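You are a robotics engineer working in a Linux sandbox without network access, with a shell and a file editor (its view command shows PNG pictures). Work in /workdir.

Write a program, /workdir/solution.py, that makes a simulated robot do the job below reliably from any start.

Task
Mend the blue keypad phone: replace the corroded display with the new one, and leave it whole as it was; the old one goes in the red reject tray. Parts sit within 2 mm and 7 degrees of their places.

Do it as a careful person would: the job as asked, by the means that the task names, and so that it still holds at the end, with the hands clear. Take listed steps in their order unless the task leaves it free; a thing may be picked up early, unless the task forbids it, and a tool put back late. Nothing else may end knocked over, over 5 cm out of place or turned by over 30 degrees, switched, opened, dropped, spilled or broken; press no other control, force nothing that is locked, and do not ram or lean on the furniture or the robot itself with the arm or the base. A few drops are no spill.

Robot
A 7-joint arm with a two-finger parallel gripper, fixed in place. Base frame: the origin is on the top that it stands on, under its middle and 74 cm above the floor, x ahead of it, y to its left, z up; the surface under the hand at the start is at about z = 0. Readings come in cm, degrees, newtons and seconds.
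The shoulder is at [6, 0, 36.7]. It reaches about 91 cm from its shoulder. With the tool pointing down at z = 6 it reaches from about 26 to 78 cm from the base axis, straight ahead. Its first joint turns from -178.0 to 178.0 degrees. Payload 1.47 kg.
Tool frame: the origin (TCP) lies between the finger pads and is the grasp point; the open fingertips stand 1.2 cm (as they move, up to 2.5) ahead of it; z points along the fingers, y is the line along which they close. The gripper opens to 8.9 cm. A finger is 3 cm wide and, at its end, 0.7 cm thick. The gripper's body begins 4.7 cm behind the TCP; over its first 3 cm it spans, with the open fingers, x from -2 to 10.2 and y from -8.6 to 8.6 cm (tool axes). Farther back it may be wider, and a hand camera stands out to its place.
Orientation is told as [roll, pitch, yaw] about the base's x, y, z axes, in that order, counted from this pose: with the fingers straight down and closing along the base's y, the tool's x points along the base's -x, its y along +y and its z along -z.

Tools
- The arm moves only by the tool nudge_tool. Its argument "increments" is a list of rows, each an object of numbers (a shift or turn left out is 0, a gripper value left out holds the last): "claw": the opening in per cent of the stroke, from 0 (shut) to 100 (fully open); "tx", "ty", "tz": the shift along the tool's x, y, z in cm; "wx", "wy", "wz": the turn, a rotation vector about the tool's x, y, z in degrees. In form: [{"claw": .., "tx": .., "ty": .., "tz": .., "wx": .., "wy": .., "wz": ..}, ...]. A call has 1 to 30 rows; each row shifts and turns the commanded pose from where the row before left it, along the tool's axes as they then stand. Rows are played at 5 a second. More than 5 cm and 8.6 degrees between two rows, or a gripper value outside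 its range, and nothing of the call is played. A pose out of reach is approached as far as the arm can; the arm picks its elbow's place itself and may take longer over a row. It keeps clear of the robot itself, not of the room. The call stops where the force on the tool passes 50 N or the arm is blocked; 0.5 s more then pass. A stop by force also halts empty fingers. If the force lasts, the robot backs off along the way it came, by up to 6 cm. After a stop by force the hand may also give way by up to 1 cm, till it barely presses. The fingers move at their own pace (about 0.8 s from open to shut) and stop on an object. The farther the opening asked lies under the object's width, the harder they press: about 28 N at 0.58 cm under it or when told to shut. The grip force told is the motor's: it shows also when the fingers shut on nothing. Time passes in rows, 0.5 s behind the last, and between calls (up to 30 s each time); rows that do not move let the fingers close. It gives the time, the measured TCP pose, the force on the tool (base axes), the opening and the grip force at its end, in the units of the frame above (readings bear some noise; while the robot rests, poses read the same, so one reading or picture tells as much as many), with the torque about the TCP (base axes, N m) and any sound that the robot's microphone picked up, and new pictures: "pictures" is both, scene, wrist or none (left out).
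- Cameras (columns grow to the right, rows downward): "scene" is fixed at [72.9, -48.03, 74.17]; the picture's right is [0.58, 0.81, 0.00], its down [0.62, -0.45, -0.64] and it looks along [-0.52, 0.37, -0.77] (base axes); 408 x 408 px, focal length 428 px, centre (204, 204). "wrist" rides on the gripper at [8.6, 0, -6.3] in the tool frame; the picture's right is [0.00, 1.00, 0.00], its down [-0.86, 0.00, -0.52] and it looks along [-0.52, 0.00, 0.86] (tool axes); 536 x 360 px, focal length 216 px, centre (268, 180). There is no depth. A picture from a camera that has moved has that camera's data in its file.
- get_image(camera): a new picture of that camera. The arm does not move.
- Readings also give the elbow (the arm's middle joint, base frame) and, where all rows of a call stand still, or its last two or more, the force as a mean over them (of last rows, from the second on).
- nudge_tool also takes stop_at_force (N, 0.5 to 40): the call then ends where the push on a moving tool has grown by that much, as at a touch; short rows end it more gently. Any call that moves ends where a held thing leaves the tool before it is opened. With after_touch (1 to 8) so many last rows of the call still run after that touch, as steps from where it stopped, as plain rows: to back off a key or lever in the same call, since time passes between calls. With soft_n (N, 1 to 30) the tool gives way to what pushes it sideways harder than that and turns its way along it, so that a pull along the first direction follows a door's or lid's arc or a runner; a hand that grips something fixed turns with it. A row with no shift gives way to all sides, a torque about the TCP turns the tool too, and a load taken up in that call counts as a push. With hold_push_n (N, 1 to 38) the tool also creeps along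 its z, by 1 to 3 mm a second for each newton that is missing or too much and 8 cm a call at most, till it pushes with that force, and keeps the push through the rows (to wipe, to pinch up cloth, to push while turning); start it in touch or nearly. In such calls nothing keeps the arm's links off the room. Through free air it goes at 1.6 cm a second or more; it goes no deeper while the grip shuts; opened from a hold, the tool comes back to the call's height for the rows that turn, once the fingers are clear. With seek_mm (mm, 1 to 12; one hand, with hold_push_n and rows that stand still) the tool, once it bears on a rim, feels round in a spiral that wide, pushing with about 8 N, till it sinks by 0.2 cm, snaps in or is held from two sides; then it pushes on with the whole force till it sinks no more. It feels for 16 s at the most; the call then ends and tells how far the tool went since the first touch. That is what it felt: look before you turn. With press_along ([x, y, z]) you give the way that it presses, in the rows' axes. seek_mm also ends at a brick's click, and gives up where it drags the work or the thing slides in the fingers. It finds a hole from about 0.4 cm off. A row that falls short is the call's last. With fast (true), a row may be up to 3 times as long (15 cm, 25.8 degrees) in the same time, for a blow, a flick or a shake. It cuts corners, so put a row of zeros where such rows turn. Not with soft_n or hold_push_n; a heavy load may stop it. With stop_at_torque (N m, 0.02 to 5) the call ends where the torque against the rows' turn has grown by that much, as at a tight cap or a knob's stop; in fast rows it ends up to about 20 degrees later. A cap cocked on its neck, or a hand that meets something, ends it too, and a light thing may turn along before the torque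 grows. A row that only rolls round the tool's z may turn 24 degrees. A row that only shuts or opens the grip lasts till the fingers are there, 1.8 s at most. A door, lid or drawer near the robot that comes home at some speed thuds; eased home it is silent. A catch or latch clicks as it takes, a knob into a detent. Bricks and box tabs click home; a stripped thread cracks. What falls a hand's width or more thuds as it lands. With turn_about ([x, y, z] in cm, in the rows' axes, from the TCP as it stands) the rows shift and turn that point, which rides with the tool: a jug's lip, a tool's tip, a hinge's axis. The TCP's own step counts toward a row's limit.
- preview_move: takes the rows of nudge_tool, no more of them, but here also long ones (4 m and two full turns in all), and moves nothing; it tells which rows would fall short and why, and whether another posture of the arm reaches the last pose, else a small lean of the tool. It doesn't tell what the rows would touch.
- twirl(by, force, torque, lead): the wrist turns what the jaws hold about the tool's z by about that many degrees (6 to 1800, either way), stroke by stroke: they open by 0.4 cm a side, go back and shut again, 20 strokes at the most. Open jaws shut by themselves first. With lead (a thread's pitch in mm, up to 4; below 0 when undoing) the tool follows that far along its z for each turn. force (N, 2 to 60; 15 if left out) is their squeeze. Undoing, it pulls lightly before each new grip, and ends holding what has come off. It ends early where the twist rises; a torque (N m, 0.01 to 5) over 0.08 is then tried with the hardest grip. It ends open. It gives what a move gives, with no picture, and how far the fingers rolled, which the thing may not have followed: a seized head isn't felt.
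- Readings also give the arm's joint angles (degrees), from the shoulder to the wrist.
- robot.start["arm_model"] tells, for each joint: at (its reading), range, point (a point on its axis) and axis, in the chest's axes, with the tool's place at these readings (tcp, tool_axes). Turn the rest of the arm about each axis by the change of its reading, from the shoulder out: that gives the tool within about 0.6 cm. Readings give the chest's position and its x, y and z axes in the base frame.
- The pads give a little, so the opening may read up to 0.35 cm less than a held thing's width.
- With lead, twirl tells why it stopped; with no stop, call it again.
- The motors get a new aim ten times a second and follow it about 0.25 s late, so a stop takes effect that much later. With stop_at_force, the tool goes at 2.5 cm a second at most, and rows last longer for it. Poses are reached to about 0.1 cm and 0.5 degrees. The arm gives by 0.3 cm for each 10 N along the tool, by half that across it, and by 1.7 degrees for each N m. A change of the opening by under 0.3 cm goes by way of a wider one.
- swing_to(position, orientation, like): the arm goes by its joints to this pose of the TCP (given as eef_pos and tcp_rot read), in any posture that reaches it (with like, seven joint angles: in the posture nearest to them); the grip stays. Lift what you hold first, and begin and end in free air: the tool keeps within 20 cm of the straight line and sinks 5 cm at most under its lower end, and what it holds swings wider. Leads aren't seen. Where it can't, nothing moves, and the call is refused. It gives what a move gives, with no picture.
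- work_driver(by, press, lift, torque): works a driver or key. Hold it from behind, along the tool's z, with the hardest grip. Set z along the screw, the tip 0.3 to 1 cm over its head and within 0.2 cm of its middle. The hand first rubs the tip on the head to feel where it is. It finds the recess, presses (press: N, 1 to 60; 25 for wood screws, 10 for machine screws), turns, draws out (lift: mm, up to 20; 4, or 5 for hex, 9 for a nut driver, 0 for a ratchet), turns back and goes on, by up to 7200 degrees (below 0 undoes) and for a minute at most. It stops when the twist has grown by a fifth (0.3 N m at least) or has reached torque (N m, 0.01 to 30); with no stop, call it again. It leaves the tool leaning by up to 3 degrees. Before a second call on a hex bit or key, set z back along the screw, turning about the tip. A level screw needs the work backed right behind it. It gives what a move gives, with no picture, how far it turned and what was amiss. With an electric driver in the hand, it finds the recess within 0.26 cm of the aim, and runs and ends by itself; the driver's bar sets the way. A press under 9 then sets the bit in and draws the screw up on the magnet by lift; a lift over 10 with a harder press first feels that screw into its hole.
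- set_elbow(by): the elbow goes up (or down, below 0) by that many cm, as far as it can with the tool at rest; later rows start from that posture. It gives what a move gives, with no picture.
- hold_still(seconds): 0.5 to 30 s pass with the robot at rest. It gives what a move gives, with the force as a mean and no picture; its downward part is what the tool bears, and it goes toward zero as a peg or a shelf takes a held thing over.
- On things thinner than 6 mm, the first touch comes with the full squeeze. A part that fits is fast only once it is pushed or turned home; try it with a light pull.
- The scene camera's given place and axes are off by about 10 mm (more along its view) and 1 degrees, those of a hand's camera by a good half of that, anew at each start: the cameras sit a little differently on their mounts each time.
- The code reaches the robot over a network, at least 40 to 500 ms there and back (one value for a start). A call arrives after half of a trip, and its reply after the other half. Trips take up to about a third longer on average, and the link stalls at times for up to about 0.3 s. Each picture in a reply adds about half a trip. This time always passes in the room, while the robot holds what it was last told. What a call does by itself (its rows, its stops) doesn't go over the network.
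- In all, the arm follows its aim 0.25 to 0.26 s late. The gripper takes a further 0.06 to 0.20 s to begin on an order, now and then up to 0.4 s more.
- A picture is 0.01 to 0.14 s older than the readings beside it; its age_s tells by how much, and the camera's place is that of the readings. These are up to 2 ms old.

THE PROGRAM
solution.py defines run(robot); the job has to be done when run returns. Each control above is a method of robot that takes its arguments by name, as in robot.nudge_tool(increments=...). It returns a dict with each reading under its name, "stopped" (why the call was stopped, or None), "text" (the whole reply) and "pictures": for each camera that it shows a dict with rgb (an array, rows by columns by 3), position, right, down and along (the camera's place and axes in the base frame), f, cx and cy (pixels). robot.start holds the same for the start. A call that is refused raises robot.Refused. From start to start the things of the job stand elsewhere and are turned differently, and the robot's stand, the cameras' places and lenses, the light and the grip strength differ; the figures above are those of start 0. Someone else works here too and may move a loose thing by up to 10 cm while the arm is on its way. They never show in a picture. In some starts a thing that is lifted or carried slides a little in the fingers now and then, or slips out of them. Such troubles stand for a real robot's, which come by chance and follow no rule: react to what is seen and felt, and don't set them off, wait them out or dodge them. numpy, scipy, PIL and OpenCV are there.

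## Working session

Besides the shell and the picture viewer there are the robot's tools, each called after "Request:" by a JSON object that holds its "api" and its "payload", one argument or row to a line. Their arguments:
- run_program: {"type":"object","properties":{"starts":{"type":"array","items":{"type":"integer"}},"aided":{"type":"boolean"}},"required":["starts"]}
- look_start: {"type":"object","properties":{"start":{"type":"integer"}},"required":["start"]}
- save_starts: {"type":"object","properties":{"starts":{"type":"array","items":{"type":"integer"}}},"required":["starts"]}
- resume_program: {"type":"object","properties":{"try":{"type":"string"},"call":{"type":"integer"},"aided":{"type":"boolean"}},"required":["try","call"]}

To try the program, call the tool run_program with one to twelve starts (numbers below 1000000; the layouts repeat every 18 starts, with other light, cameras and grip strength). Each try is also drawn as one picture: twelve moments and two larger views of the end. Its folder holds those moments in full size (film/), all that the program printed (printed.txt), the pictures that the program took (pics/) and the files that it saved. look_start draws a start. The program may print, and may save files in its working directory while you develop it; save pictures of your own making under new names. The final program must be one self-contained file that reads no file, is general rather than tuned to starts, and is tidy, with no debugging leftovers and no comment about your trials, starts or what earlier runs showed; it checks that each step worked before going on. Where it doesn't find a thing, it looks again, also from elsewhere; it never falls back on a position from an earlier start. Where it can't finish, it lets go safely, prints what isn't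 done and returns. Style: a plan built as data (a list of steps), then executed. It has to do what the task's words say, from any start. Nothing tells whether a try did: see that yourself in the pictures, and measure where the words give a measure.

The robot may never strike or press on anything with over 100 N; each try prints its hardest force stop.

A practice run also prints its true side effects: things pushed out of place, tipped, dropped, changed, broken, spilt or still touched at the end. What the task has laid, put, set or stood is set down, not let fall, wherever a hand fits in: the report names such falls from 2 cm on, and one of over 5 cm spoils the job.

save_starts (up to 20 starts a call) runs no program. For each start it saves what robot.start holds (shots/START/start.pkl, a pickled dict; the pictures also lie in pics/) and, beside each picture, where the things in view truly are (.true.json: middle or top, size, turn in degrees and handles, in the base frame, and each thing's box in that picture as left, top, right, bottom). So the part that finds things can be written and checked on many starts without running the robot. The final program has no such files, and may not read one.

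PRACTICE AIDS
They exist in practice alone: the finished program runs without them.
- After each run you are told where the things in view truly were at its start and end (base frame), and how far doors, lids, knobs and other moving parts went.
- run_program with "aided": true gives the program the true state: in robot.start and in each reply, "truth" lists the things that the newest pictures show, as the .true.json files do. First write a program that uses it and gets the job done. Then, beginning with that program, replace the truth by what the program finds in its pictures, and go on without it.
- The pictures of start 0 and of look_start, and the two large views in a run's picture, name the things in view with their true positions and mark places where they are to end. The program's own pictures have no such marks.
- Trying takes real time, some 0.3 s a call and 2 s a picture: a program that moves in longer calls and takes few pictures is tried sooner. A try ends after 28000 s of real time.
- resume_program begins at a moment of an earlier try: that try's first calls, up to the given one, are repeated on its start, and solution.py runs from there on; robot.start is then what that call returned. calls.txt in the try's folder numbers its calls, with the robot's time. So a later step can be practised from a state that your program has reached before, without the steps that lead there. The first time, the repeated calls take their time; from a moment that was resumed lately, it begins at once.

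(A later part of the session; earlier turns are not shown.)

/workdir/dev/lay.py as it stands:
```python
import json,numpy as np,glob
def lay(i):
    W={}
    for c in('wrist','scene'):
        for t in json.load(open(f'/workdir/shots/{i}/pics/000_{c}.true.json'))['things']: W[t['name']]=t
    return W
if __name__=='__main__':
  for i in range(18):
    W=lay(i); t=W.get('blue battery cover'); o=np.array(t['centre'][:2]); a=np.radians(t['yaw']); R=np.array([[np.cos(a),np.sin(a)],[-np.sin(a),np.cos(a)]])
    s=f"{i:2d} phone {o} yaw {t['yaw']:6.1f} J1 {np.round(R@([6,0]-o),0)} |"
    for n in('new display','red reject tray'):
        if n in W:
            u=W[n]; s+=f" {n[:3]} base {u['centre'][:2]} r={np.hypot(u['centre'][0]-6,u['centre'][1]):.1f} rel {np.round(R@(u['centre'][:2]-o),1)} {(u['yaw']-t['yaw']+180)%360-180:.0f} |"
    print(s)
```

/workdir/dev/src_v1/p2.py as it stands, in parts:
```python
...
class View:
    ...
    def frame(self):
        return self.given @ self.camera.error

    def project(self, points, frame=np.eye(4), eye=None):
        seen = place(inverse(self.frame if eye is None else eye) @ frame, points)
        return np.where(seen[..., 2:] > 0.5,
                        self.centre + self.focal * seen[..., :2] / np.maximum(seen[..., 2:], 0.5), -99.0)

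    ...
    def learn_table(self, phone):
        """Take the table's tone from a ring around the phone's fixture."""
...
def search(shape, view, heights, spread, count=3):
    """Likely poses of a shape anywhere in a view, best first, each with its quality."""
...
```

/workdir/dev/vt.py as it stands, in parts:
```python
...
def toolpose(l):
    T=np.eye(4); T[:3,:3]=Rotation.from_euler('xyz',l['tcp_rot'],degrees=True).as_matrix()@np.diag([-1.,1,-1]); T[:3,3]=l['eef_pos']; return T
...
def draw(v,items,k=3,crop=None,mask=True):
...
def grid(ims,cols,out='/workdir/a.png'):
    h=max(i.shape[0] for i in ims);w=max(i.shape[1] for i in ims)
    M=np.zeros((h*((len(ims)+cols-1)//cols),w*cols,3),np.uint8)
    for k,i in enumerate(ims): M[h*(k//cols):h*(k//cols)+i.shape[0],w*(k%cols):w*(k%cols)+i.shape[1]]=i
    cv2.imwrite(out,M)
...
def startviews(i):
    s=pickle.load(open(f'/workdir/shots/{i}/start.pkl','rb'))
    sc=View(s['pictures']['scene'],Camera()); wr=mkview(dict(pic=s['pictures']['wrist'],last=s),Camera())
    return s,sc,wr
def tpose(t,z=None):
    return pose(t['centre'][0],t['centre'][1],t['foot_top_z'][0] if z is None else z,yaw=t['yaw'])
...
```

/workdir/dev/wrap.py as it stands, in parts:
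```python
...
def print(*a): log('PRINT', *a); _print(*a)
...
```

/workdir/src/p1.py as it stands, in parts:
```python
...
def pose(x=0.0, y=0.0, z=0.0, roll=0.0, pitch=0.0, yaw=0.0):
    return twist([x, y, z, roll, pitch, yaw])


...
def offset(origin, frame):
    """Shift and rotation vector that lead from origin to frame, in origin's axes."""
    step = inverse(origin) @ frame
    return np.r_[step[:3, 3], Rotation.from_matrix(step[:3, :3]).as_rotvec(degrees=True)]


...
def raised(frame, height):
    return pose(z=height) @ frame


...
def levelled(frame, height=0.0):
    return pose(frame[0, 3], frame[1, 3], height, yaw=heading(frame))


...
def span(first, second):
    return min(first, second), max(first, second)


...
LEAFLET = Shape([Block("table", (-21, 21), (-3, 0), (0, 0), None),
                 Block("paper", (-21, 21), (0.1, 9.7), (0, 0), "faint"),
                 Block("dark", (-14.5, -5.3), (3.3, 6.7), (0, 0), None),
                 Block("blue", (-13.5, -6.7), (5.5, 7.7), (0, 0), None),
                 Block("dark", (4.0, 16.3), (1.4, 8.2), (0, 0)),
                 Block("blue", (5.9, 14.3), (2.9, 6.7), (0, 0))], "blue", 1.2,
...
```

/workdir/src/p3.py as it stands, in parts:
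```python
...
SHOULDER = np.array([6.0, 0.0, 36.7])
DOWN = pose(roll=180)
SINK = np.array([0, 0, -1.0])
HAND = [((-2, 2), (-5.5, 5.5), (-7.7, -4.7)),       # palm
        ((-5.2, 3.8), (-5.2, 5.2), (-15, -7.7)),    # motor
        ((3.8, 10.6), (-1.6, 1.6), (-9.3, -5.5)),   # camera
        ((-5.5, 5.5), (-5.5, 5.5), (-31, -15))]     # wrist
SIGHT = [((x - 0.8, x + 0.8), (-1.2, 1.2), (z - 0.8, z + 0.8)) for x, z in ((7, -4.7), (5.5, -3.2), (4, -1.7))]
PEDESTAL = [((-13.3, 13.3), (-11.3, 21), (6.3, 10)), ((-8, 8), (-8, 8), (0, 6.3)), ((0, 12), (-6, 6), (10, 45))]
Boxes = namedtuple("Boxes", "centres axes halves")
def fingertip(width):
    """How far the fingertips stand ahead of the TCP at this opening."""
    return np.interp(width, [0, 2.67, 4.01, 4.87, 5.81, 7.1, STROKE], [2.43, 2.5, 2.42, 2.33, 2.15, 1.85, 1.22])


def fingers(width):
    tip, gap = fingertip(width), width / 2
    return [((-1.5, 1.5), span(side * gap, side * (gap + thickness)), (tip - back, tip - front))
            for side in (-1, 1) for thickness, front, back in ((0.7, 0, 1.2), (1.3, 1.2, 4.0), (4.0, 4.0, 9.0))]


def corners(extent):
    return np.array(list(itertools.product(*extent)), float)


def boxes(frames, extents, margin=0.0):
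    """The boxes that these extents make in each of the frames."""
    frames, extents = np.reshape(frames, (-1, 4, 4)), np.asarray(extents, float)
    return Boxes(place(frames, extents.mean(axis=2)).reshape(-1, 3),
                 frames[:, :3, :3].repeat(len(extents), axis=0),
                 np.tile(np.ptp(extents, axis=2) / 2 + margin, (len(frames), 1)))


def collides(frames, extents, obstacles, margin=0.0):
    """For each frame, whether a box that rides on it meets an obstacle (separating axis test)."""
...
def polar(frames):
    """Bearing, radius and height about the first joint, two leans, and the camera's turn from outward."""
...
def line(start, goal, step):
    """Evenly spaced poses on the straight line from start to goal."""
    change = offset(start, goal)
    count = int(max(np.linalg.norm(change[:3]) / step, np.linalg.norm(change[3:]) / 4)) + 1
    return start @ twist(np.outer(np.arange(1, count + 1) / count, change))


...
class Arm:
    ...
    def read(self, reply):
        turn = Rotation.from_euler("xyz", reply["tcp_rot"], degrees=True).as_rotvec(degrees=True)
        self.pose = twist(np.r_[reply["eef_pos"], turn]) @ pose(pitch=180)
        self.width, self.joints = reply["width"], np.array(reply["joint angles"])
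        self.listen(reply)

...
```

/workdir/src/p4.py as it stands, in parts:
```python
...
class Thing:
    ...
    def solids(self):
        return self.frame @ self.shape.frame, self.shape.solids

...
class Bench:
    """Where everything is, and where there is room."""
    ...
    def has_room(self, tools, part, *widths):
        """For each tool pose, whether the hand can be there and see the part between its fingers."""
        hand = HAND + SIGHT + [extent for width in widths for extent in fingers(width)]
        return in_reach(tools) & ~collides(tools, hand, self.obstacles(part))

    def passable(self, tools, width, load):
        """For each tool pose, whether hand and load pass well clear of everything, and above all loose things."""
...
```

```bash
cd /workdir/dev && cat > t9.py <<'E'
from vt import *
LEAF={}
def mkbench(i):
    W=lay(i); b=Bench(); c=W['blue battery cover']
    b.phone.frame=tpose(c,0)
    for p in (b.cover,b.housing,b.board,b.old_display): p.frame=b.phone.frame@p.seat.frame; p.sure=p.seated=True
    b.new_display.frame=tpose(W['new display']); b.stand.frame=levelled(b.new_display.frame)
    if 'red reject tray' in W: b.tray.frame=tpose(W['red reject tray'])
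    if 'leaflet' in W: b.leaflet.frame=tpose(W['leaflet'],0)@pose(y=-9.65)
    else:
        s,sc,wr=startviews(i); sc.learn_table(b.phone.frame); wr.learn_table(b.phone.frame)
        f=max(search(LEAFLET,sc,[0],LEVEL,4)+search(LEAFLET,wr,[0],LEVEL,4),key=lambda r:r[1]); print('leaf',f[1],offset(b.phone.frame,f[0]))
        b.leaflet.frame=levelled(f[0])
    return b,W
if __name__=='__main__':
  for i in range(18):
    b,W=mkbench(i); part=b.new_display
    for p in (b.cover,b.housing,b.board,b.old_display): p.frame=None
    ok=[]
    for endwise,side,lean,x,skew in itertools.product((0,1),(0,180),range(-45,46,5),(0,-.8,.8,-1.5,1.5),(0,-8,8)):
        width=(3.8,4.4)[endwise]; tip=-.45 if lean else .15
        anchor=1.5*lean/45; height=tip+(1.5-abs(anchor))*np.sin(np.radians(abs(lean)))
        tool=part.frame@pose(yaw=90*endwise)@pose(x,0,height,yaw=side+skew)@pose(pitch=lean)@DOWN@pose(x=-anchor,z=-fingertip(width))
        w=width+.5+.4*bool(skew)
        if not b.has_room(tool[None],part,w)[0]: continue
        ap=np.array([tool,tool@pose(z=-1.75),tool@BACK,raised(tool,1.2),raised(tool,2.0)])
        if not b.has_room(ap,part,w).all(): continue
        m=[g for g in (0,.3,.6,1,1.5,2) if not collides(ap,HAND+fingers(w),boxes(np.eye(4),PEDESTAL),g).any()][-1]
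        ok.append((abs(lean)/15+abs(x)+abs(skew)/4+endwise,endwise,lean,x,skew,round(polar(tool)[5]),m,bool(b.passable(ap[2:3],w,None)[0])))
    ok.sort(); print(i,len(ok),'m>=1:',sum(o[6]>=1 for o in ok),[o[1:] for o in ok[:3]],'|',[o[1:] for o in ok if o[6]>=1][:3])
E
python t9.py
```

```text
0 966 m>=1: 966 [(0, 0, 0, 0, -152, 2, True), (0, 0, 0, 0, 28, 2, True), (0, -5, 0, 0, -152, 2, True)] | [(0, 0, 0, 0, -152, 2, True), (0, 0, 0, 0, 28, 2, True), (0, -5, 0, 0, -152, 2, True)]
leaf 0.9320849632832839 [ 1.61 13.5   0.01 -0.06 -0.38 -0.96]
1 113 m>=1: 74 [(1, 10, 0, 0, -17, 1.5, True), (1, 15, 0, 0, -17, 1.5, True), (1, 20, 0, 0, -18, 2, True)] | [(1, 10, 0, 0, -17, 1.5, True), (1, 15, 0, 0, -17, 1.5, True), (1, 20, 0, 0, -18, 2, True)]
2 33 m>=1: 0 [(0, -25, -1.5, 0, -89, 0, True), (0, 25, -1.5, 0, 91, 0, True), (0, -40, -0.8, 0, -88, 0, True)] | []
3 210 m>=1: 132 [(0, 5, 0, 0, 62, 0.6, True), (0, 10, 0, 0, 62, 0.6, True), (0, 15, 0, 0, 63, 0.6, True)] | [(0, 5, -0.8, 0, 60, 1, True), (0, 20, 0, 0, 63, 1, True), (0, 10, -0.8, 0, 60, 1, True)]
leaf 0.8903789290818205 [-3.79 13.17 -0.05  0.09  0.32  0.61]
4 8 m>=1: 7 [(1, -25, 0, -8, 165, 1.5, True), (1, 15, -0.8, -8, -14, 1, True), (1, -30, 0, -8, 165, 2, False)] | [(1, -25, 0, -8, 165, 1.5, True), (1, 15, -0.8, -8, -14, 1, True), (1, -30, 0, -8, 165, 2, False)]
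5 149 m>=1: 126 [(0, 5, 0, 0, 52, 1, True), (0, 10, 0, 0, 52, 1.5, True), (0, 15, 0, 0, 52, 1.5, True)] | [(0, 5, 0, 0, 52, 1, True), (0, 10, 0, 0, 52, 1.5, True), (0, 15, 0, 0, 52, 1.5, True)]
6 170 m>=1: 129 [(0, -25, 0, 0, -112, 1, True), (0, 25, 0, 0, 68, 1, True), (0, -30, 0, 0, -112, 1, True)] | [(0, -25, 0, 0, -112, 1, True), (0, 25, 0, 0, 68, 1, True), (0, -30, 0, 0, -112, 1, True)]
7 471 m>=1: 354 [(0, 0, 0, 0, -83, 1.5, True), (0, 0, 0, 0, 97, 1.5, True), (0, -5, 0, 0, -83, 1.5, True)] | [(0, 0, 0, 0, -83, 1.5, True), (0, 0, 0, 0, 97, 1.5, True), (0, -5, 0, 0, -83, 1.5, True)]
8 131 m>=1: 129 [(0, 10, 0, 0, 8, 2, True), (0, 15, 0, 0, 9, 2, True), (0, 20, 0, 0, 9, 2, True)] | [(0, 10, 0, 0, 8, 2, True), (0, 15, 0, 0, 9, 2, True), (0, 20, 0, 0, 9, 2, True)]
leaf 0.8887606546170004 [-13.    11.21  -0.08   0.31   0.55   2.51]
9 192 m>=1: 150 [(1, -5, 0, 0, 159, 1, True), (1, 5, 0, 0, -21, 2, True), (1, -10, 0, 0, 159, 1.5, True)] | [(1, -5, 0, 0, 159, 1, True), (1, 5, 0, 0, -21, 2, True), (1, -10, 0, 0, 159, 1.5, True)]
10 0 m>=1: 0 [] | []
11 873 m>=1: 873 [(0, 0, 0, 0, -151, 2, True), (0, 0, 0, 0, 29, 2, True), (0, -5, 0, 0, -151, 2, True)] | [(0, 0, 0, 0, -151, 2, True), (0, 0, 0, 0, 29, 2, True), (0, -5, 0, 0, -151, 2, True)]
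leaf 0.9156311276187052 [ 3.   12.51 -0.04  0.56  0.23 -0.43]
12 161 m>=1: 112 [(0, 10, 0, 0, 35, 2, True), (0, -15, 0, 0, -145, 0.6, True), (0, 15, 0, 0, 35, 2, True)] | [(0, 10, 0, 0, 35, 2, True), (0, 15, 0, 0, 35, 2, True), (0, 5, -0.8, 0, 33, 1.5, True)]
13 309 m>=1: 263 [(0, 5, 0, 0, 36, 1.5, True), (0, -10, 0, 0, -144, 0.3, True), (0, 10, 0, 0, 36, 2, True)] | [(0, 5, 0, 0, 36, 1.5, True), (0, 10, 0, 0, 36, 2, True), (0, -15, 0, 0, -144, 1, True)]
14 369 m>=1: 210 [(0, 10, 0, 0, 24, 2, True), (0, -15, 0, 0, -156, 0.6, True), (0, 15, 0, 0, 24, 2, True)] | [(0, 10, 0, 0, 24, 2, True), (0, 15, 0, 0, 24, 2, True), (0, 5, -0.8, 0, 22, 1.5, True)]
15 264 m>=1: 163 [(0, -10, 0, 0, -123, 0.3, True), (0, 10, 0, 0, 57, 1, True), (0, -15, 0, 0, -123, 1, True)] | [(0, 10, 0, 0, 57, 1, True), (0, -15, 0, 0, -123, 1, True), (0, 15, 0, 0, 57, 1, True)]
16 1058 m>=1: 1058 [(0, 0, 0, 0, -41, 2, True), (0, 0, 0, 0, 139, 2, True), (0, -5, 0, 0, -41, 2, True)] | [(0, 0, 0, 0, -41, 2, True), (0, 0, 0, 0, 139, 2, True), (0, -5, 0, 0, -41, 2, True)]
17 50 m>=1: 1 [(0, -30, -0.8, 0, -115, 0, True), (0, 30, -0.8, 0, 65, 0, True), (0, -45, 0, 0, -109, 0, True)] | [(0, -45, -1.5, -8, -121, 1, True)]
```

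```bash
cd /workdir/dev && cat > t11.py <<'E'
from t9 import *
def clearance(F,ext,obs):
    c=np.full(len(F),-9.)
    for g in (-1,-.6,-.3,0,.3,.6,1,1.5,2,3):
        c[~collides(F,ext,obs,g)]=g
    return c
def gapof(frames):
    axis=frames[:,:3,2]; wrist=frames[:,:3,3]-24.7*axis-SHOULDER
    aside=wrist-axis*(wrist*axis).sum(axis=1,keepdims=True); wrist=wrist-7.6*aside/np.linalg.norm(aside,axis=1,keepdims=True)
    return np.linalg.norm(wrist,axis=1)
for i in map(int,sys.argv[1:]):
    b,W=mkbench(i); part=b.new_display
    K=[];F=[]
    for endwise,side,lean,x,skew,roll in itertools.product((0,1),(0,180),range(-55,56,5),(0,-.8,.8,-1.5,1.5),(0,-8,8,-16,16),(0,-10,10)):
        width=(3.8,4.4)[endwise]; tip=-.45 if lean else .15
        anchor=1.5*np.clip(lean/45,-1,1); height=tip+(1.5-abs(anchor))*np.sin(np.radians(abs(lean)))
        F.append(part.frame@pose(yaw=90*endwise)@pose(x,0,height,yaw=side+skew)@pose(roll=roll)@pose(pitch=lean)@DOWN@pose(x=-anchor,z=-fingertip(width))); K.append((endwise,lean,x,skew,roll))
    F=np.array(F);K=np.array(K); P=polar(F); k=(gapof(F)>14.1)&(gapof(raised(F,2))>14.1); F=F[k];K=K[k];P=P[k]
    ped=np.zeros(len(F));leaf=ped.copy();sight=ped.copy();ph=ped.copy()
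    for e in (0,1):
        k=K[:,0]==e; ext=HAND+fingers((3.8,4.4)[e]+.6)
        ped[k]=np.minimum(clearance(F[k],ext,boxes(np.eye(4),PEDESTAL)),clearance(F[k]@BACK,ext,boxes(np.eye(4),PEDESTAL)))
        leaf[k]=np.minimum(clearance(F[k],ext,boxes(*b.leaflet.solids())),clearance(F[k]@BACK,ext,boxes(*b.leaflet.solids())))
        ph[k]=clearance(F[k],HAND,Boxes(*map(np.concatenate,zip(boxes(*b.phone.solids()),boxes(np.eye(4),[((-200,200),(-200,200),(-10,0))])))))
    sight=clearance(F,SIGHT,boxes(np.eye(4),PEDESTAL))
    cost=abs(K[:,1])/15+abs(K[:,2])+abs(K[:,3])/4+abs(K[:,4])/3
    print('layout',i)
    for lim in (168,181):
      for mp,ml in ((1,1),(.6,1),(.6,.6),(.3,1),(.3,.3),(0,1)):
        k=np.flatnonzero((ped>=mp)&(leaf>=ml)&(ph>=.3)&(abs(P[:,5])<lim)); k=k[np.argsort(cost[k])]
        print(' ',lim,mp,ml,len(k),[(*map(float,K[j]),round(P[j,5]),float(sight[j])) for j in k[:3]])
E
python t11.py 2 4 10 17
```

```text
layout 2
  168 1 1 54 [(1.0, -25.0, 0.0, 8.0, 0.0, -164, -0.3), (1.0, -20.0, 0.8, 8.0, 0.0, -165, -0.3), (1.0, -25.0, 0.8, 8.0, 0.0, -164, 0.3)]
  168 0.6 1 133 [(1.0, -20.0, 0.0, 8.0, 0.0, -165, -0.6), (1.0, -25.0, 0.0, 8.0, 0.0, -164, -0.3), (1.0, -20.0, 0.8, 8.0, 0.0, -165, -0.3)]
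  168 0.6 0.6 194 [(1.0, -20.0, 0.0, 8.0, 0.0, -165, -0.6), (1.0, -25.0, 0.0, 8.0, 0.0, -164, -0.3), (1.0, -20.0, 0.8, 8.0, 0.0, -165, -0.3)]
  168 0.3 1 242 [(1.0, -15.0, 0.0, 8.0, 0.0, -165, -1.0), (1.0, -20.0, 0.0, 8.0, 0.0, -165, -0.6), (0.0, -55.0, 0.0, 0.0, 0.0, -88, 1.5)]
  168 0.3 0.3 373 [(1.0, -15.0, 0.0, 8.0, 0.0, -165, -1.0), (1.0, -20.0, 0.0, 8.0, 0.0, -165, -0.6), (0.0, -55.0, 0.0, 0.0, 0.0, -88, 1.5)]
  168 0 1 391 [(1.0, -15.0, 0.0, 8.0, 0.0, -165, -1.0), (0.0, -45.0, 0.0, 0.0, 0.0, -87, 1.0), (0.0, -35.0, -0.8, 0.0, 0.0, -87, 1.0)]
  181 1 1 59 [(1.0, -25.0, 0.8, 0.0, 0.0, -173, 0.3), (1.0, -20.0, 1.5, 0.0, 0.0, -174, 0.0), (1.0, -25.0, 0.0, 8.0, 0.0, -164, -0.3)]
  181 0.6 1 150 [(1.0, -20.0, 0.8, 0.0, 0.0, -173, -0.3), (1.0, -25.0, 0.8, 0.0, 0.0, -173, 0.3), (1.0, -15.0, 1.5, 0.0, 0.0, -174, -0.3)]
  181 0.6 0.6 217 [(1.0, -20.0, 0.8, 0.0, 0.0, -173, -0.3), (1.0, -25.0, 0.8, 0.0, 0.0, -173, 0.3), (1.0, -15.0, 1.5, 0.0, 0.0, -174, -0.3)]
  181 0.3 1 280 [(1.0, -20.0, 0.0, 0.0, 0.0, -173, -0.6), (1.0, -25.0, 0.0, 0.0, 0.0, -173, 0.0), (1.0, -15.0, 0.8, 0.0, 0.0, -174, -0.6)]
  181 0.3 0.3 424 [(1.0, -20.0, 0.0, 0.0, 0.0, -173, -0.6), (1.0, -25.0, 0.0, 0.0, 0.0, -173, 0.0), (1.0, -15.0, 0.8, 0.0, 0.0, -174, -0.6)]
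  181 0 1 458 [(1.0, -15.0, 0.0, 0.0, 0.0, -173, -1.0), (1.0, -20.0, 0.0, 0.0, 0.0, -173, -0.6), (1.0, -25.0, 0.0, 0.0, 0.0, -173, 0.0)]
leaf 0.8948545552023102 [-3.77 13.17 -0.05  0.06  0.68  0.78]
layout 4
  168 1 1 128 [(1.0, 15.0, 0.0, -8.0, 0.0, -14, 3.0), (1.0, -20.0, 0.0, -8.0, 0.0, 166, -0.6), (1.0, -25.0, 0.0, -8.0, 0.0, 165, 0.0)]
  168 0.6 1 170 [(1.0, 15.0, 0.0, -8.0, 0.0, -14, 3.0), (1.0, -20.0, 0.0, -8.0, 0.0, 166, -0.6), (1.0, -25.0, 0.0, -8.0, 0.0, 165, 0.0)]
  168 0.6 0.6 206 [(1.0, 15.0, 0.0, -8.0, 0.0, -14, 3.0), (1.0, 20.0, 0.0, -8.0, 0.0, -14, 3.0), (1.0, -20.0, 0.0, -8.0, 0.0, 166, -0.6)]
  168 0.3 1 188 [(1.0, 15.0, 0.0, -8.0, 0.0, -14, 3.0), (1.0, -15.0, 0.0, -8.0, 0.0, 166, -1.0), (1.0, -20.0, 0.0, -8.0, 0.0, 166, -0.6)]
  168 0.3 0.3 258 [(1.0, -15.0, 0.0, -8.0, 0.0, 166, -1.0), (1.0, 15.0, 0.0, -8.0, 0.0, -14, 3.0), (1.0, 20.0, 0.0, -8.0, 0.0, -14, 3.0)]
  168 0 1 211 [(1.0, 15.0, 0.0, -8.0, 0.0, -14, 3.0), (1.0, -15.0, 0.0, -8.0, 0.0, 166, -1.0), (1.0, -20.0, 0.0, -8.0, 0.0, 166, -0.6)]
  181 1 1 199 [(1.0, -20.0, 0.0, 0.0, 0.0, 174, -0.6), (1.0, -25.0, 0.0, 0.0, 0.0, 174, 0.0), (1.0, -30.0, 0.0, 0.0, 0.0, 174, 0.3)]
  181 0.6 1 269 [(1.0, -20.0, 0.0, 0.0, 0.0, 174, -0.6), (1.0, -25.0, 0.0, 0.0, 0.0, 174, 0.0), (1.0, -15.0, 0.8, 0.0, 0.0, 175, -1.0)]
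  181 0.6 0.6 313 [(1.0, -20.0, 0.0, 0.0, 0.0, 174, -0.6), (1.0, -25.0, 0.0, 0.0, 0.0, 174, 0.0), (1.0, -15.0, 0.8, 0.0, 0.0, 175, -1.0)]
  181 0.3 1 309 [(1.0, -15.0, 0.0, 0.0, 0.0, 174, -1.0), (1.0, -20.0, 0.0, 0.0, 0.0, 174, -0.6), (1.0, -25.0, 0.0, 0.0, 0.0, 174, 0.0)]
  181 0.3 0.3 393 [(1.0, -15.0, 0.0, 0.0, 0.0, 174, -1.0), (1.0, -20.0, 0.0, 0.0, 0.0, 174, -0.6), (1.0, -25.0, 0.0, 0.0, 0.0, 174, 0.0)]
  181 0 1 356 [(1.0, -15.0, 0.0, 0.0, 0.0, 174, -1.0), (1.0, -20.0, 0.0, 0.0, 0.0, 174, -0.6), (1.0, -10.0, 0.8, 0.0, 0.0, 175, -9.0)]
layout 10
  168 1 1 0 []
  168 0.6 1 10 [(0.0, -55.0, -1.5, -16.0, 0.0, -123, 2.0), (1.0, -30.0, 0.0, -16.0, 10.0, 134, 0.6), (1.0, -25.0, 0.8, -16.0, 10.0, 137, 1.0)]
  168 0.6 0.6 16 [(1.0, -35.0, 0.0, 8.0, 10.0, 159, 0.6), (1.0, -25.0, 1.5, -8.0, 10.0, 147, 1.0), (0.0, -55.0, -1.5, -16.0, 0.0, -123, 2.0)]
  168 0.3 1 38 [(1.0, -30.0, 0.0, -8.0, 10.0, 142, 0.6), (0.0, -55.0, 0.0, -16.0, 0.0, -118, 2.0), (1.0, -25.0, 0.8, -8.0, 10.0, 145, 0.6)]
  168 0.3 0.3 61 [(1.0, -35.0, 0.0, 0.0, 10.0, 150, 0.6), (1.0, -30.0, 0.8, 0.0, 10.0, 153, 1.0), (1.0, -35.0, -0.8, 0.0, 10.0, 148, 0.3)]
  168 0 1 119 [(0.0, -55.0, 0.0, -8.0, 0.0, -112, 2.0), (1.0, -25.0, 0.8, 0.0, 10.0, 154, 0.6), (0.0, -55.0, -0.8, -8.0, 0.0, -115, 2.0)]
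  181 1 1 0 []
  181 0.6 1 10 [(0.0, -55.0, -1.5, -16.0, 0.0, -123, 2.0), (1.0, -30.0, 0.0, -16.0, 10.0, 134, 0.6), (1.0, -25.0, 0.8, -16.0, 10.0, 137, 1.0)]
  181 0.6 0.6 17 [(1.0, -35.0, 0.0, 8.0, 10.0, 159, 0.6), (1.0, -25.0, 1.5, -8.0, 10.0, 147, 1.0), (0.0, -55.0, -1.5, -16.0, 0.0, -123, 2.0)]
  181 0.3 1 38 [(1.0, -30.0, 0.0, -8.0, 10.0, 142, 0.6), (0.0, -55.0, 0.0, -16.0, 0.0, -118, 2.0), (1.0, -25.0, 0.8, -8.0, 10.0, 145, 0.6)]
  181 0.3 0.3 66 [(1.0, -35.0, 0.0, 0.0, 10.0, 150, 0.6), (1.0, -30.0, 0.8, 0.0, 10.0, 153, 1.0), (1.0, -35.0, -0.8, 0.0, 10.0, 148, 0.3)]
  181 0 1 119 [(0.0, -55.0, 0.0, -8.0, 0.0, -112, 2.0), (1.0, -25.0, 0.8, 0.0, 10.0, 154, 0.6), (0.0, -55.0, -0.8, -8.0, 0.0, -115, 2.0)]
layout 17
  168 1 1 96 [(0.0, -55.0, -0.8, 0.0, 0.0, -109, 1.5), (0.0, -50.0, -1.5, 0.0, 0.0, -113, 1.5), (0.0, -55.0, -1.5, 0.0, 0.0, -111, 1.5)]
  168 0.6 1 196 [(0.0, -55.0, 0.0, 0.0, 0.0, -107, 1.0), (0.0, -45.0, -0.8, 0.0, 0.0, -112, 0.6), (0.0, -35.0, -1.5, 0.0, 0.0, -116, 0.6)]
  168 0.6 0.6 200 [(0.0, -55.0, 0.0, 0.0, 0.0, -107, 1.0), (0.0, -45.0, -0.8, 0.0, 0.0, -112, 0.6), (0.0, -35.0, -1.5, 0.0, 0.0, -116, 0.6)]
  168 0.3 1 305 [(0.0, 25.0, -1.5, 0.0, 0.0, 62, 3.0), (0.0, -25.0, -1.5, 0.0, 0.0, -118, 0.0), (0.0, -50.0, 0.0, 0.0, 0.0, -108, 0.6)]
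  168 0.3 0.3 313 [(0.0, 25.0, -1.5, 0.0, 0.0, 62, 3.0), (0.0, -25.0, -1.5, 0.0, 0.0, -118, 0.0), (0.0, -50.0, 0.0, 0.0, 0.0, -108, 0.6)]
  168 0 1 440 [(0.0, 40.0, 0.0, 0.0, 0.0, 70, 3.0), (0.0, -40.0, 0.0, 0.0, 0.0, -110, 0.0), (0.0, 30.0, -0.8, 0.0, 0.0, 65, 3.0)]
  181 1 1 101 [(0.0, -55.0, -0.8, 0.0, 0.0, -109, 1.5), (0.0, -50.0, -1.5, 0.0, 0.0, -113, 1.5), (0.0, -55.0, -1.5, 0.0, 0.0, -111, 1.5)]
  181 0.6 1 206 [(0.0, -55.0, 0.0, 0.0, 0.0, -107, 1.0), (0.0, -45.0, -0.8, 0.0, 0.0, -112, 0.6), (0.0, -35.0, -1.5, 0.0, 0.0, -116, 0.6)]
  181 0.6 0.6 214 [(0.0, -55.0, 0.0, 0.0, 0.0, -107, 1.0), (0.0, -45.0, -0.8, 0.0, 0.0, -112, 0.6), (0.0, -35.0, -1.5, 0.0, 0.0, -116, 0.6)]
  181 0.3 1 322 [(0.0, 25.0, -1.5, 0.0, 0.0, 62, 3.0), (0.0, -25.0, -1.5, 0.0, 0.0, -118, 0.0), (0.0, -50.0, 0.0, 0.0, 0.0, -108, 0.6)]
  181 0.3 0.3 334 [(0.0, -25.0, -1.5, 0.0, 0.0, -118, 0.0), (0.0, 25.0, -1.5, 0.0, 0.0, 62, 3.0), (0.0, -50.0, 0.0, 0.0, 0.0, -108, 0.6)]
  181 0 1 464 [(0.0, 40.0, 0.0, 0.0, 0.0, 70, 3.0), (0.0, -40.0, 0.0, 0.0, 0.0, -110, 0.0), (0.0, 30.0, -0.8, 0.0, 0.0, 65, 3.0)]
```

```bash
cd /workdir/dev && cat > t12.py <<'E'
from t9 import *
ims=[]
for i in map(int,sys.argv[1:]):
    s,sc,wr=startviews(i); T=toolpose(s); k=4
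    b,W=mkbench(i); sc.learn_table(b.phone.frame)
    im=draw(sc,[],k,mask=False)
    for e in HAND+fingers(s['width']):
        px=sc.project(corners(e),T)*k
        for a,c in itertools.combinations(range(8),2):
            if bin(a^c).count('1')==1: cv2.line(im,tuple(px[a].round().astype(int)),tuple(px[c].round().astype(int)),(0,255,0),1,cv2.LINE_AA)
    c=(sc.project(np.array([[0,0,-12.]]),T)[0]*k).astype(int); x0=np.clip(c[0]-300,0,408*k-600); y0=np.clip(c[1]-400,0,408*k-800)
    ims.append(im[y0:y0+800,x0:x0+600]); print(i,c/k)
grid(ims,3)
E
python t12.py 0 11 16 6 10 4
```

```text
0 [180.    98.75]
11 [180.5  -0.5]
16 [303.25  41.25]
6 [164.5 147. ]
10 [153.5   52.25]
leaf 0.8948545552023102 [-3.77 13.17 -0.05  0.06  0.68  0.78]
4 [384.   315.25]
```

View /workdir/a.png

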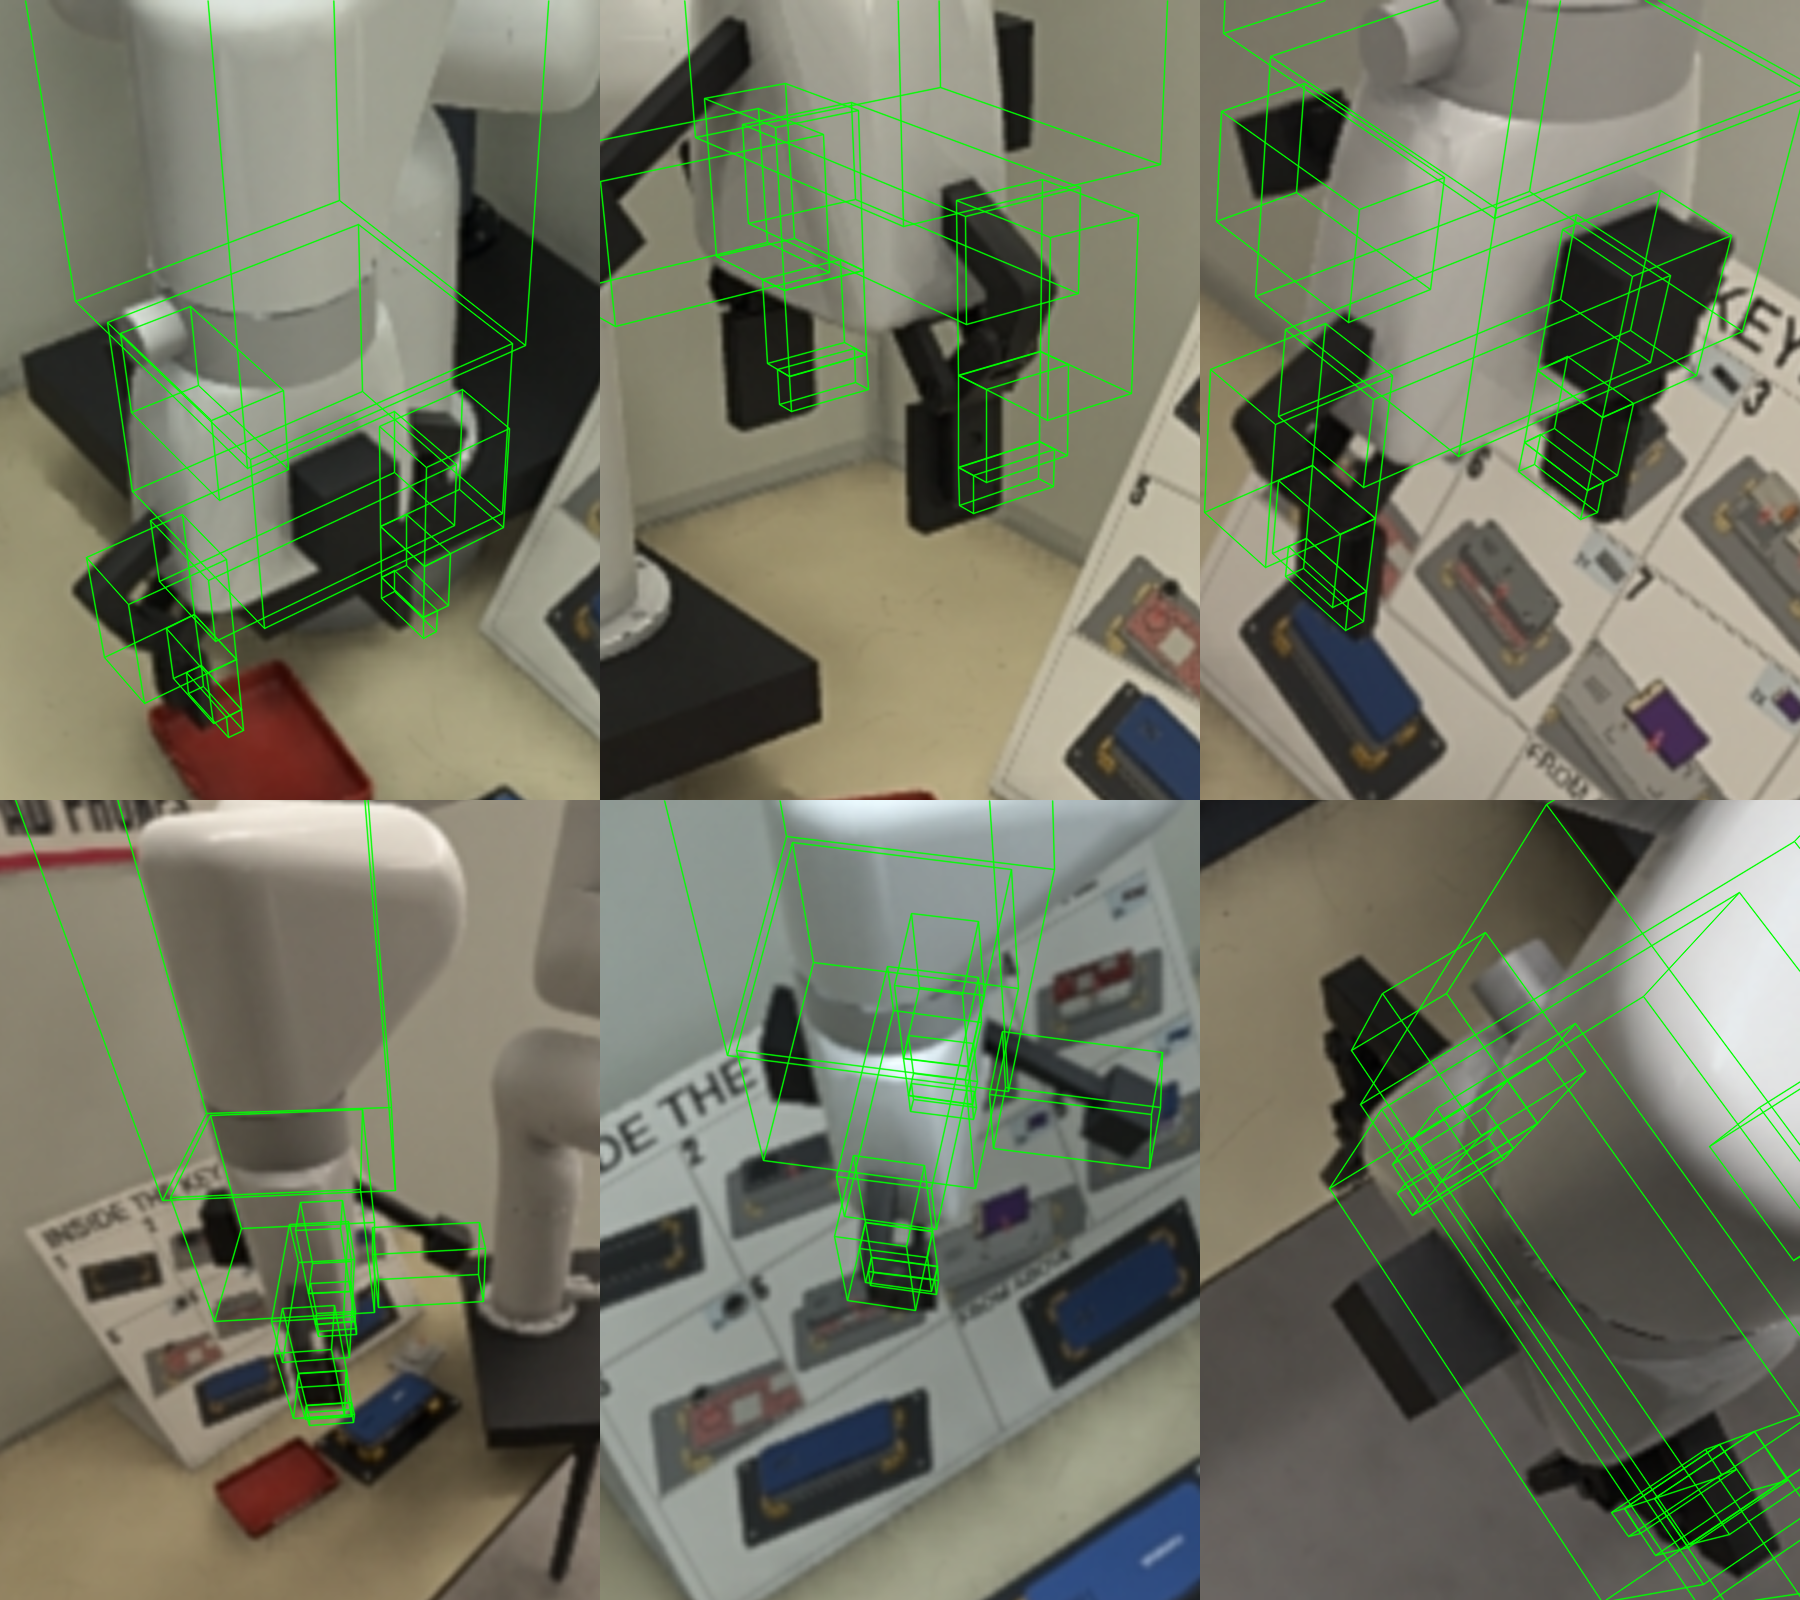

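```bash
cd /workdir && cp -r src dev/src_v2 && python - <<'E'
import re
s=open('src/p3.py').read()
a=s.index('HAND = [');b=s.index('SIGHT =')
s=s[:a]+'''HAND = [((-2.2, 2.2), (-4.8, 4.8), (-8, -4.7)), ((-3.2, 3.2), (-4.8, 4.8), (-14, -8)),      # palm
        ((-5.2, -2), (-1.9, 1.9), (-13.2, -7.7)), ((-1, 1), (-5.9, 5.9), (-16.2, -14)),    # fittings
        ((7, 10.6), (-1.6, 1.6), (-9.3, -5.5)), ((3, 8), (-0.7, 0.7), (-12.5, -7.7)),      # camera
        ((-4.2, 4.2), (-1.8, 1.8), (-30, -12)), ((-1.8, 1.8), (-4.2, 4.2), (-30, -12))]    # wrist
'''+s[b:]
s=s.replace('''    return [((-1.5, 1.5), span(side * gap, side * (gap + thickness)), (tip - back, tip - front))
            for side in (-1, 1) for thickness, front, back in ((0.7, 0, 1.2), (1.3, 1.2, 4.0), (4.0, 4.0, 9.0))]''',
'''    return [((-half, half), span(side * gap, side * (gap + thickness)), (tip - back, tip - front))
            for side in (-1, 1) for half, thickness, front, back in FINGER]''')
s=s.replace('SIGHT =','FINGER = [(1.5, 0.7, 0, 1.2), (1.5, 1.3, 1.2, 3.7), (1.2, 2.7, 3.7, 4.8), (1.2, 4.1, 4.8, 8.5)]\nSIGHT =')
open('src/p3.py','w').write(s)
E
cd dev; python t12.py 0 11 16 6 10 4 >/dev/null; python t11.py 2 4 10 17 | grep -v "^  181"; python t10.py | head -3
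```

```text
layout 2
  168 1 1 106 [(1.0, -25.0, 0.0, 8.0, 0.0, -164, -0.3), (1.0, -30.0, 0.0, 8.0, 0.0, -164, 0.0), (1.0, -20.0, 0.8, 8.0, 0.0, -165, -0.3)]
  168 0.6 1 230 [(1.0, -20.0, 0.0, 8.0, 0.0, -165, -0.6), (1.0, -25.0, 0.0, 8.0, 0.0, -164, -0.3), (1.0, -30.0, 0.0, 8.0, 0.0, -164, 0.0)]
  168 0.6 0.6 303 [(1.0, -20.0, 0.0, 8.0, 0.0, -165, -0.6), (1.0, -25.0, 0.0, 8.0, 0.0, -164, -0.3), (1.0, -30.0, 0.0, 8.0, 0.0, -164, 0.0)]
  168 0.3 1 370 [(1.0, -15.0, 0.0, 8.0, 0.0, -165, -1.0), (1.0, -20.0, 0.0, 8.0, 0.0, -165, -0.6), (0.0, -50.0, 0.0, 0.0, 0.0, -87, 1.5)]
  168 0.3 0.3 496 [(1.0, 0.0, 0.0, 8.0, 0.0, 15, 3.0), (1.0, -15.0, 0.0, 8.0, 0.0, -165, -1.0), (1.0, -20.0, 0.0, 8.0, 0.0, -165, -0.6)]
  168 0 1 544 [(1.0, -10.0, 0.0, 8.0, 0.0, -165, -9.0), (0.0, 30.0, -0.8, 0.0, 0.0, 93, 3.0), (0.0, -30.0, -0.8, 0.0, 0.0, -87, 1.0)]
leaf 0.8948545552023102 [-3.77 13.17 -0.05  0.06  0.68  0.78]
layout 4
  168 1 1 220 [(1.0, 15.0, 0.0, -8.0, 0.0, -14, 3.0), (1.0, -20.0, 0.0, -8.0, 0.0, 166, -0.6), (1.0, -25.0, 0.0, -8.0, 0.0, 165, 0.0)]
  168 0.6 1 254 [(1.0, 15.0, 0.0, -8.0, 0.0, -14, 3.0), (1.0, -20.0, 0.0, -8.0, 0.0, 166, -0.6), (1.0, -25.0, 0.0, -8.0, 0.0, 165, 0.0)]
  168 0.6 0.6 299 [(1.0, 15.0, 0.0, -8.0, 0.0, -14, 3.0), (1.0, 20.0, 0.0, -8.0, 0.0, -14, 3.0), (1.0, -20.0, 0.0, -8.0, 0.0, 166, -0.6)]
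  168 0.3 1 272 [(1.0, -15.0, 0.0, -8.0, 0.0, 166, -1.0), (1.0, 15.0, 0.0, -8.0, 0.0, -14, 3.0), (1.0, -20.0, 0.0, -8.0, 0.0, 166, -0.6)]
  168 0.3 0.3 353 [(1.0, -15.0, 0.0, -8.0, 0.0, 166, -1.0), (1.0, 15.0, 0.0, -8.0, 0.0, -14, 3.0), (1.0, 20.0, 0.0, -8.0, 0.0, -14, 3.0)]
  168 0 1 332 [(1.0, 15.0, 0.0, -8.0, 0.0, -14, 3.0), (1.0, -15.0, 0.0, -8.0, 0.0, 166, -1.0), (1.0, -20.0, 0.0, -8.0, 0.0, 166, -0.6)]
layout 10
  168 1 1 12 [(1.0, -30.0, 1.5, 0.0, 10.0, 154, 1.5), (1.0, -40.0, 0.0, 8.0, 10.0, 158, 1.0), (1.0, -35.0, 0.8, 8.0, 10.0, 161, 1.5)]
  168 0.6 1 40 [(1.0, -35.0, 0.0, 0.0, 10.0, 150, 0.6), (1.0, -30.0, 0.8, 0.0, 10.0, 153, 1.0), (1.0, -30.0, 1.5, 0.0, 10.0, 154, 1.5)]
  168 0.6 0.6 56 [(1.0, -35.0, 0.8, 8.0, 0.0, 164, 1.0), (1.0, -40.0, -0.8, 8.0, 0.0, 159, 0.6), (1.0, -30.0, 1.5, 8.0, 0.0, 166, 1.5)]
  168 0.3 1 99 [(1.0, -35.0, 0.0, 8.0, 0.0, 162, 0.6), (1.0, -30.0, 0.8, 8.0, 0.0, 164, 1.0), (1.0, -35.0, 0.0, 0.0, 10.0, 150, 0.6)]
  168 0.3 0.3 134 [(1.0, -35.0, 0.0, 0.0, 0.0, 153, 0.6), (1.0, -30.0, 0.8, 0.0, 0.0, 156, 0.6), (1.0, -30.0, 1.5, 0.0, 0.0, 157, 1.0)]
  168 0 1 193 [(1.0, -25.0, 1.5, 0.0, 0.0, 158, 0.6), (1.0, -35.0, 0.0, 8.0, 0.0, 162, 0.6), (1.0, -30.0, 0.8, 8.0, 0.0, 164, 1.0)]
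layout 17
  168 1 1 165 [(0.0, -50.0, -0.8, 0.0, 0.0, -111, 1.0), (0.0, -55.0, -0.8, 0.0, 0.0, -109, 1.5), (0.0, -45.0, -1.5, 0.0, 0.0, -114, 1.0)]
  168 0.6 1 292 [(0.0, -50.0, 0.0, 0.0, 0.0, -108, 0.6), (0.0, 30.0, -1.5, 0.0, 0.0, 63, 3.0), (0.0, -30.0, -1.5, 0.0, 0.0, -117, 0.3)]
  168 0.6 0.6 299 [(0.0, -50.0, 0.0, 0.0, 0.0, -108, 0.6), (0.0, 30.0, -1.5, 0.0, 0.0, 63, 3.0), (0.0, -30.0, -1.5, 0.0, 0.0, -117, 0.3)]
  168 0.3 1 434 [(0.0, -45.0, 0.0, 0.0, 0.0, -109, 0.3), (0.0, 35.0, -0.8, 0.0, 0.0, 66, 3.0), (0.0, -35.0, -0.8, 0.0, 0.0, -114, 0.3)]
  168 0.3 0.3 447 [(0.0, -45.0, 0.0, 0.0, 0.0, -109, 0.3), (0.0, 35.0, -0.8, 0.0, 0.0, 66, 3.0), (0.0, -35.0, -0.8, 0.0, 0.0, -114, 0.3)]
  168 0 1 583 [(0.0, 35.0, 0.0, 0.0, 0.0, 69, 3.0), (0.0, -35.0, 0.0, 0.0, 0.0, -111, 0.0), (0.0, 40.0, 0.0, 0.0, 0.0, 70, 3.0)]
399 103
ok    [-0.8  -0.21  0.07  0.38  1.24  2.5 ]
bad   [-0.09  0.58  0.97  1.24  3.84  4.18]
```

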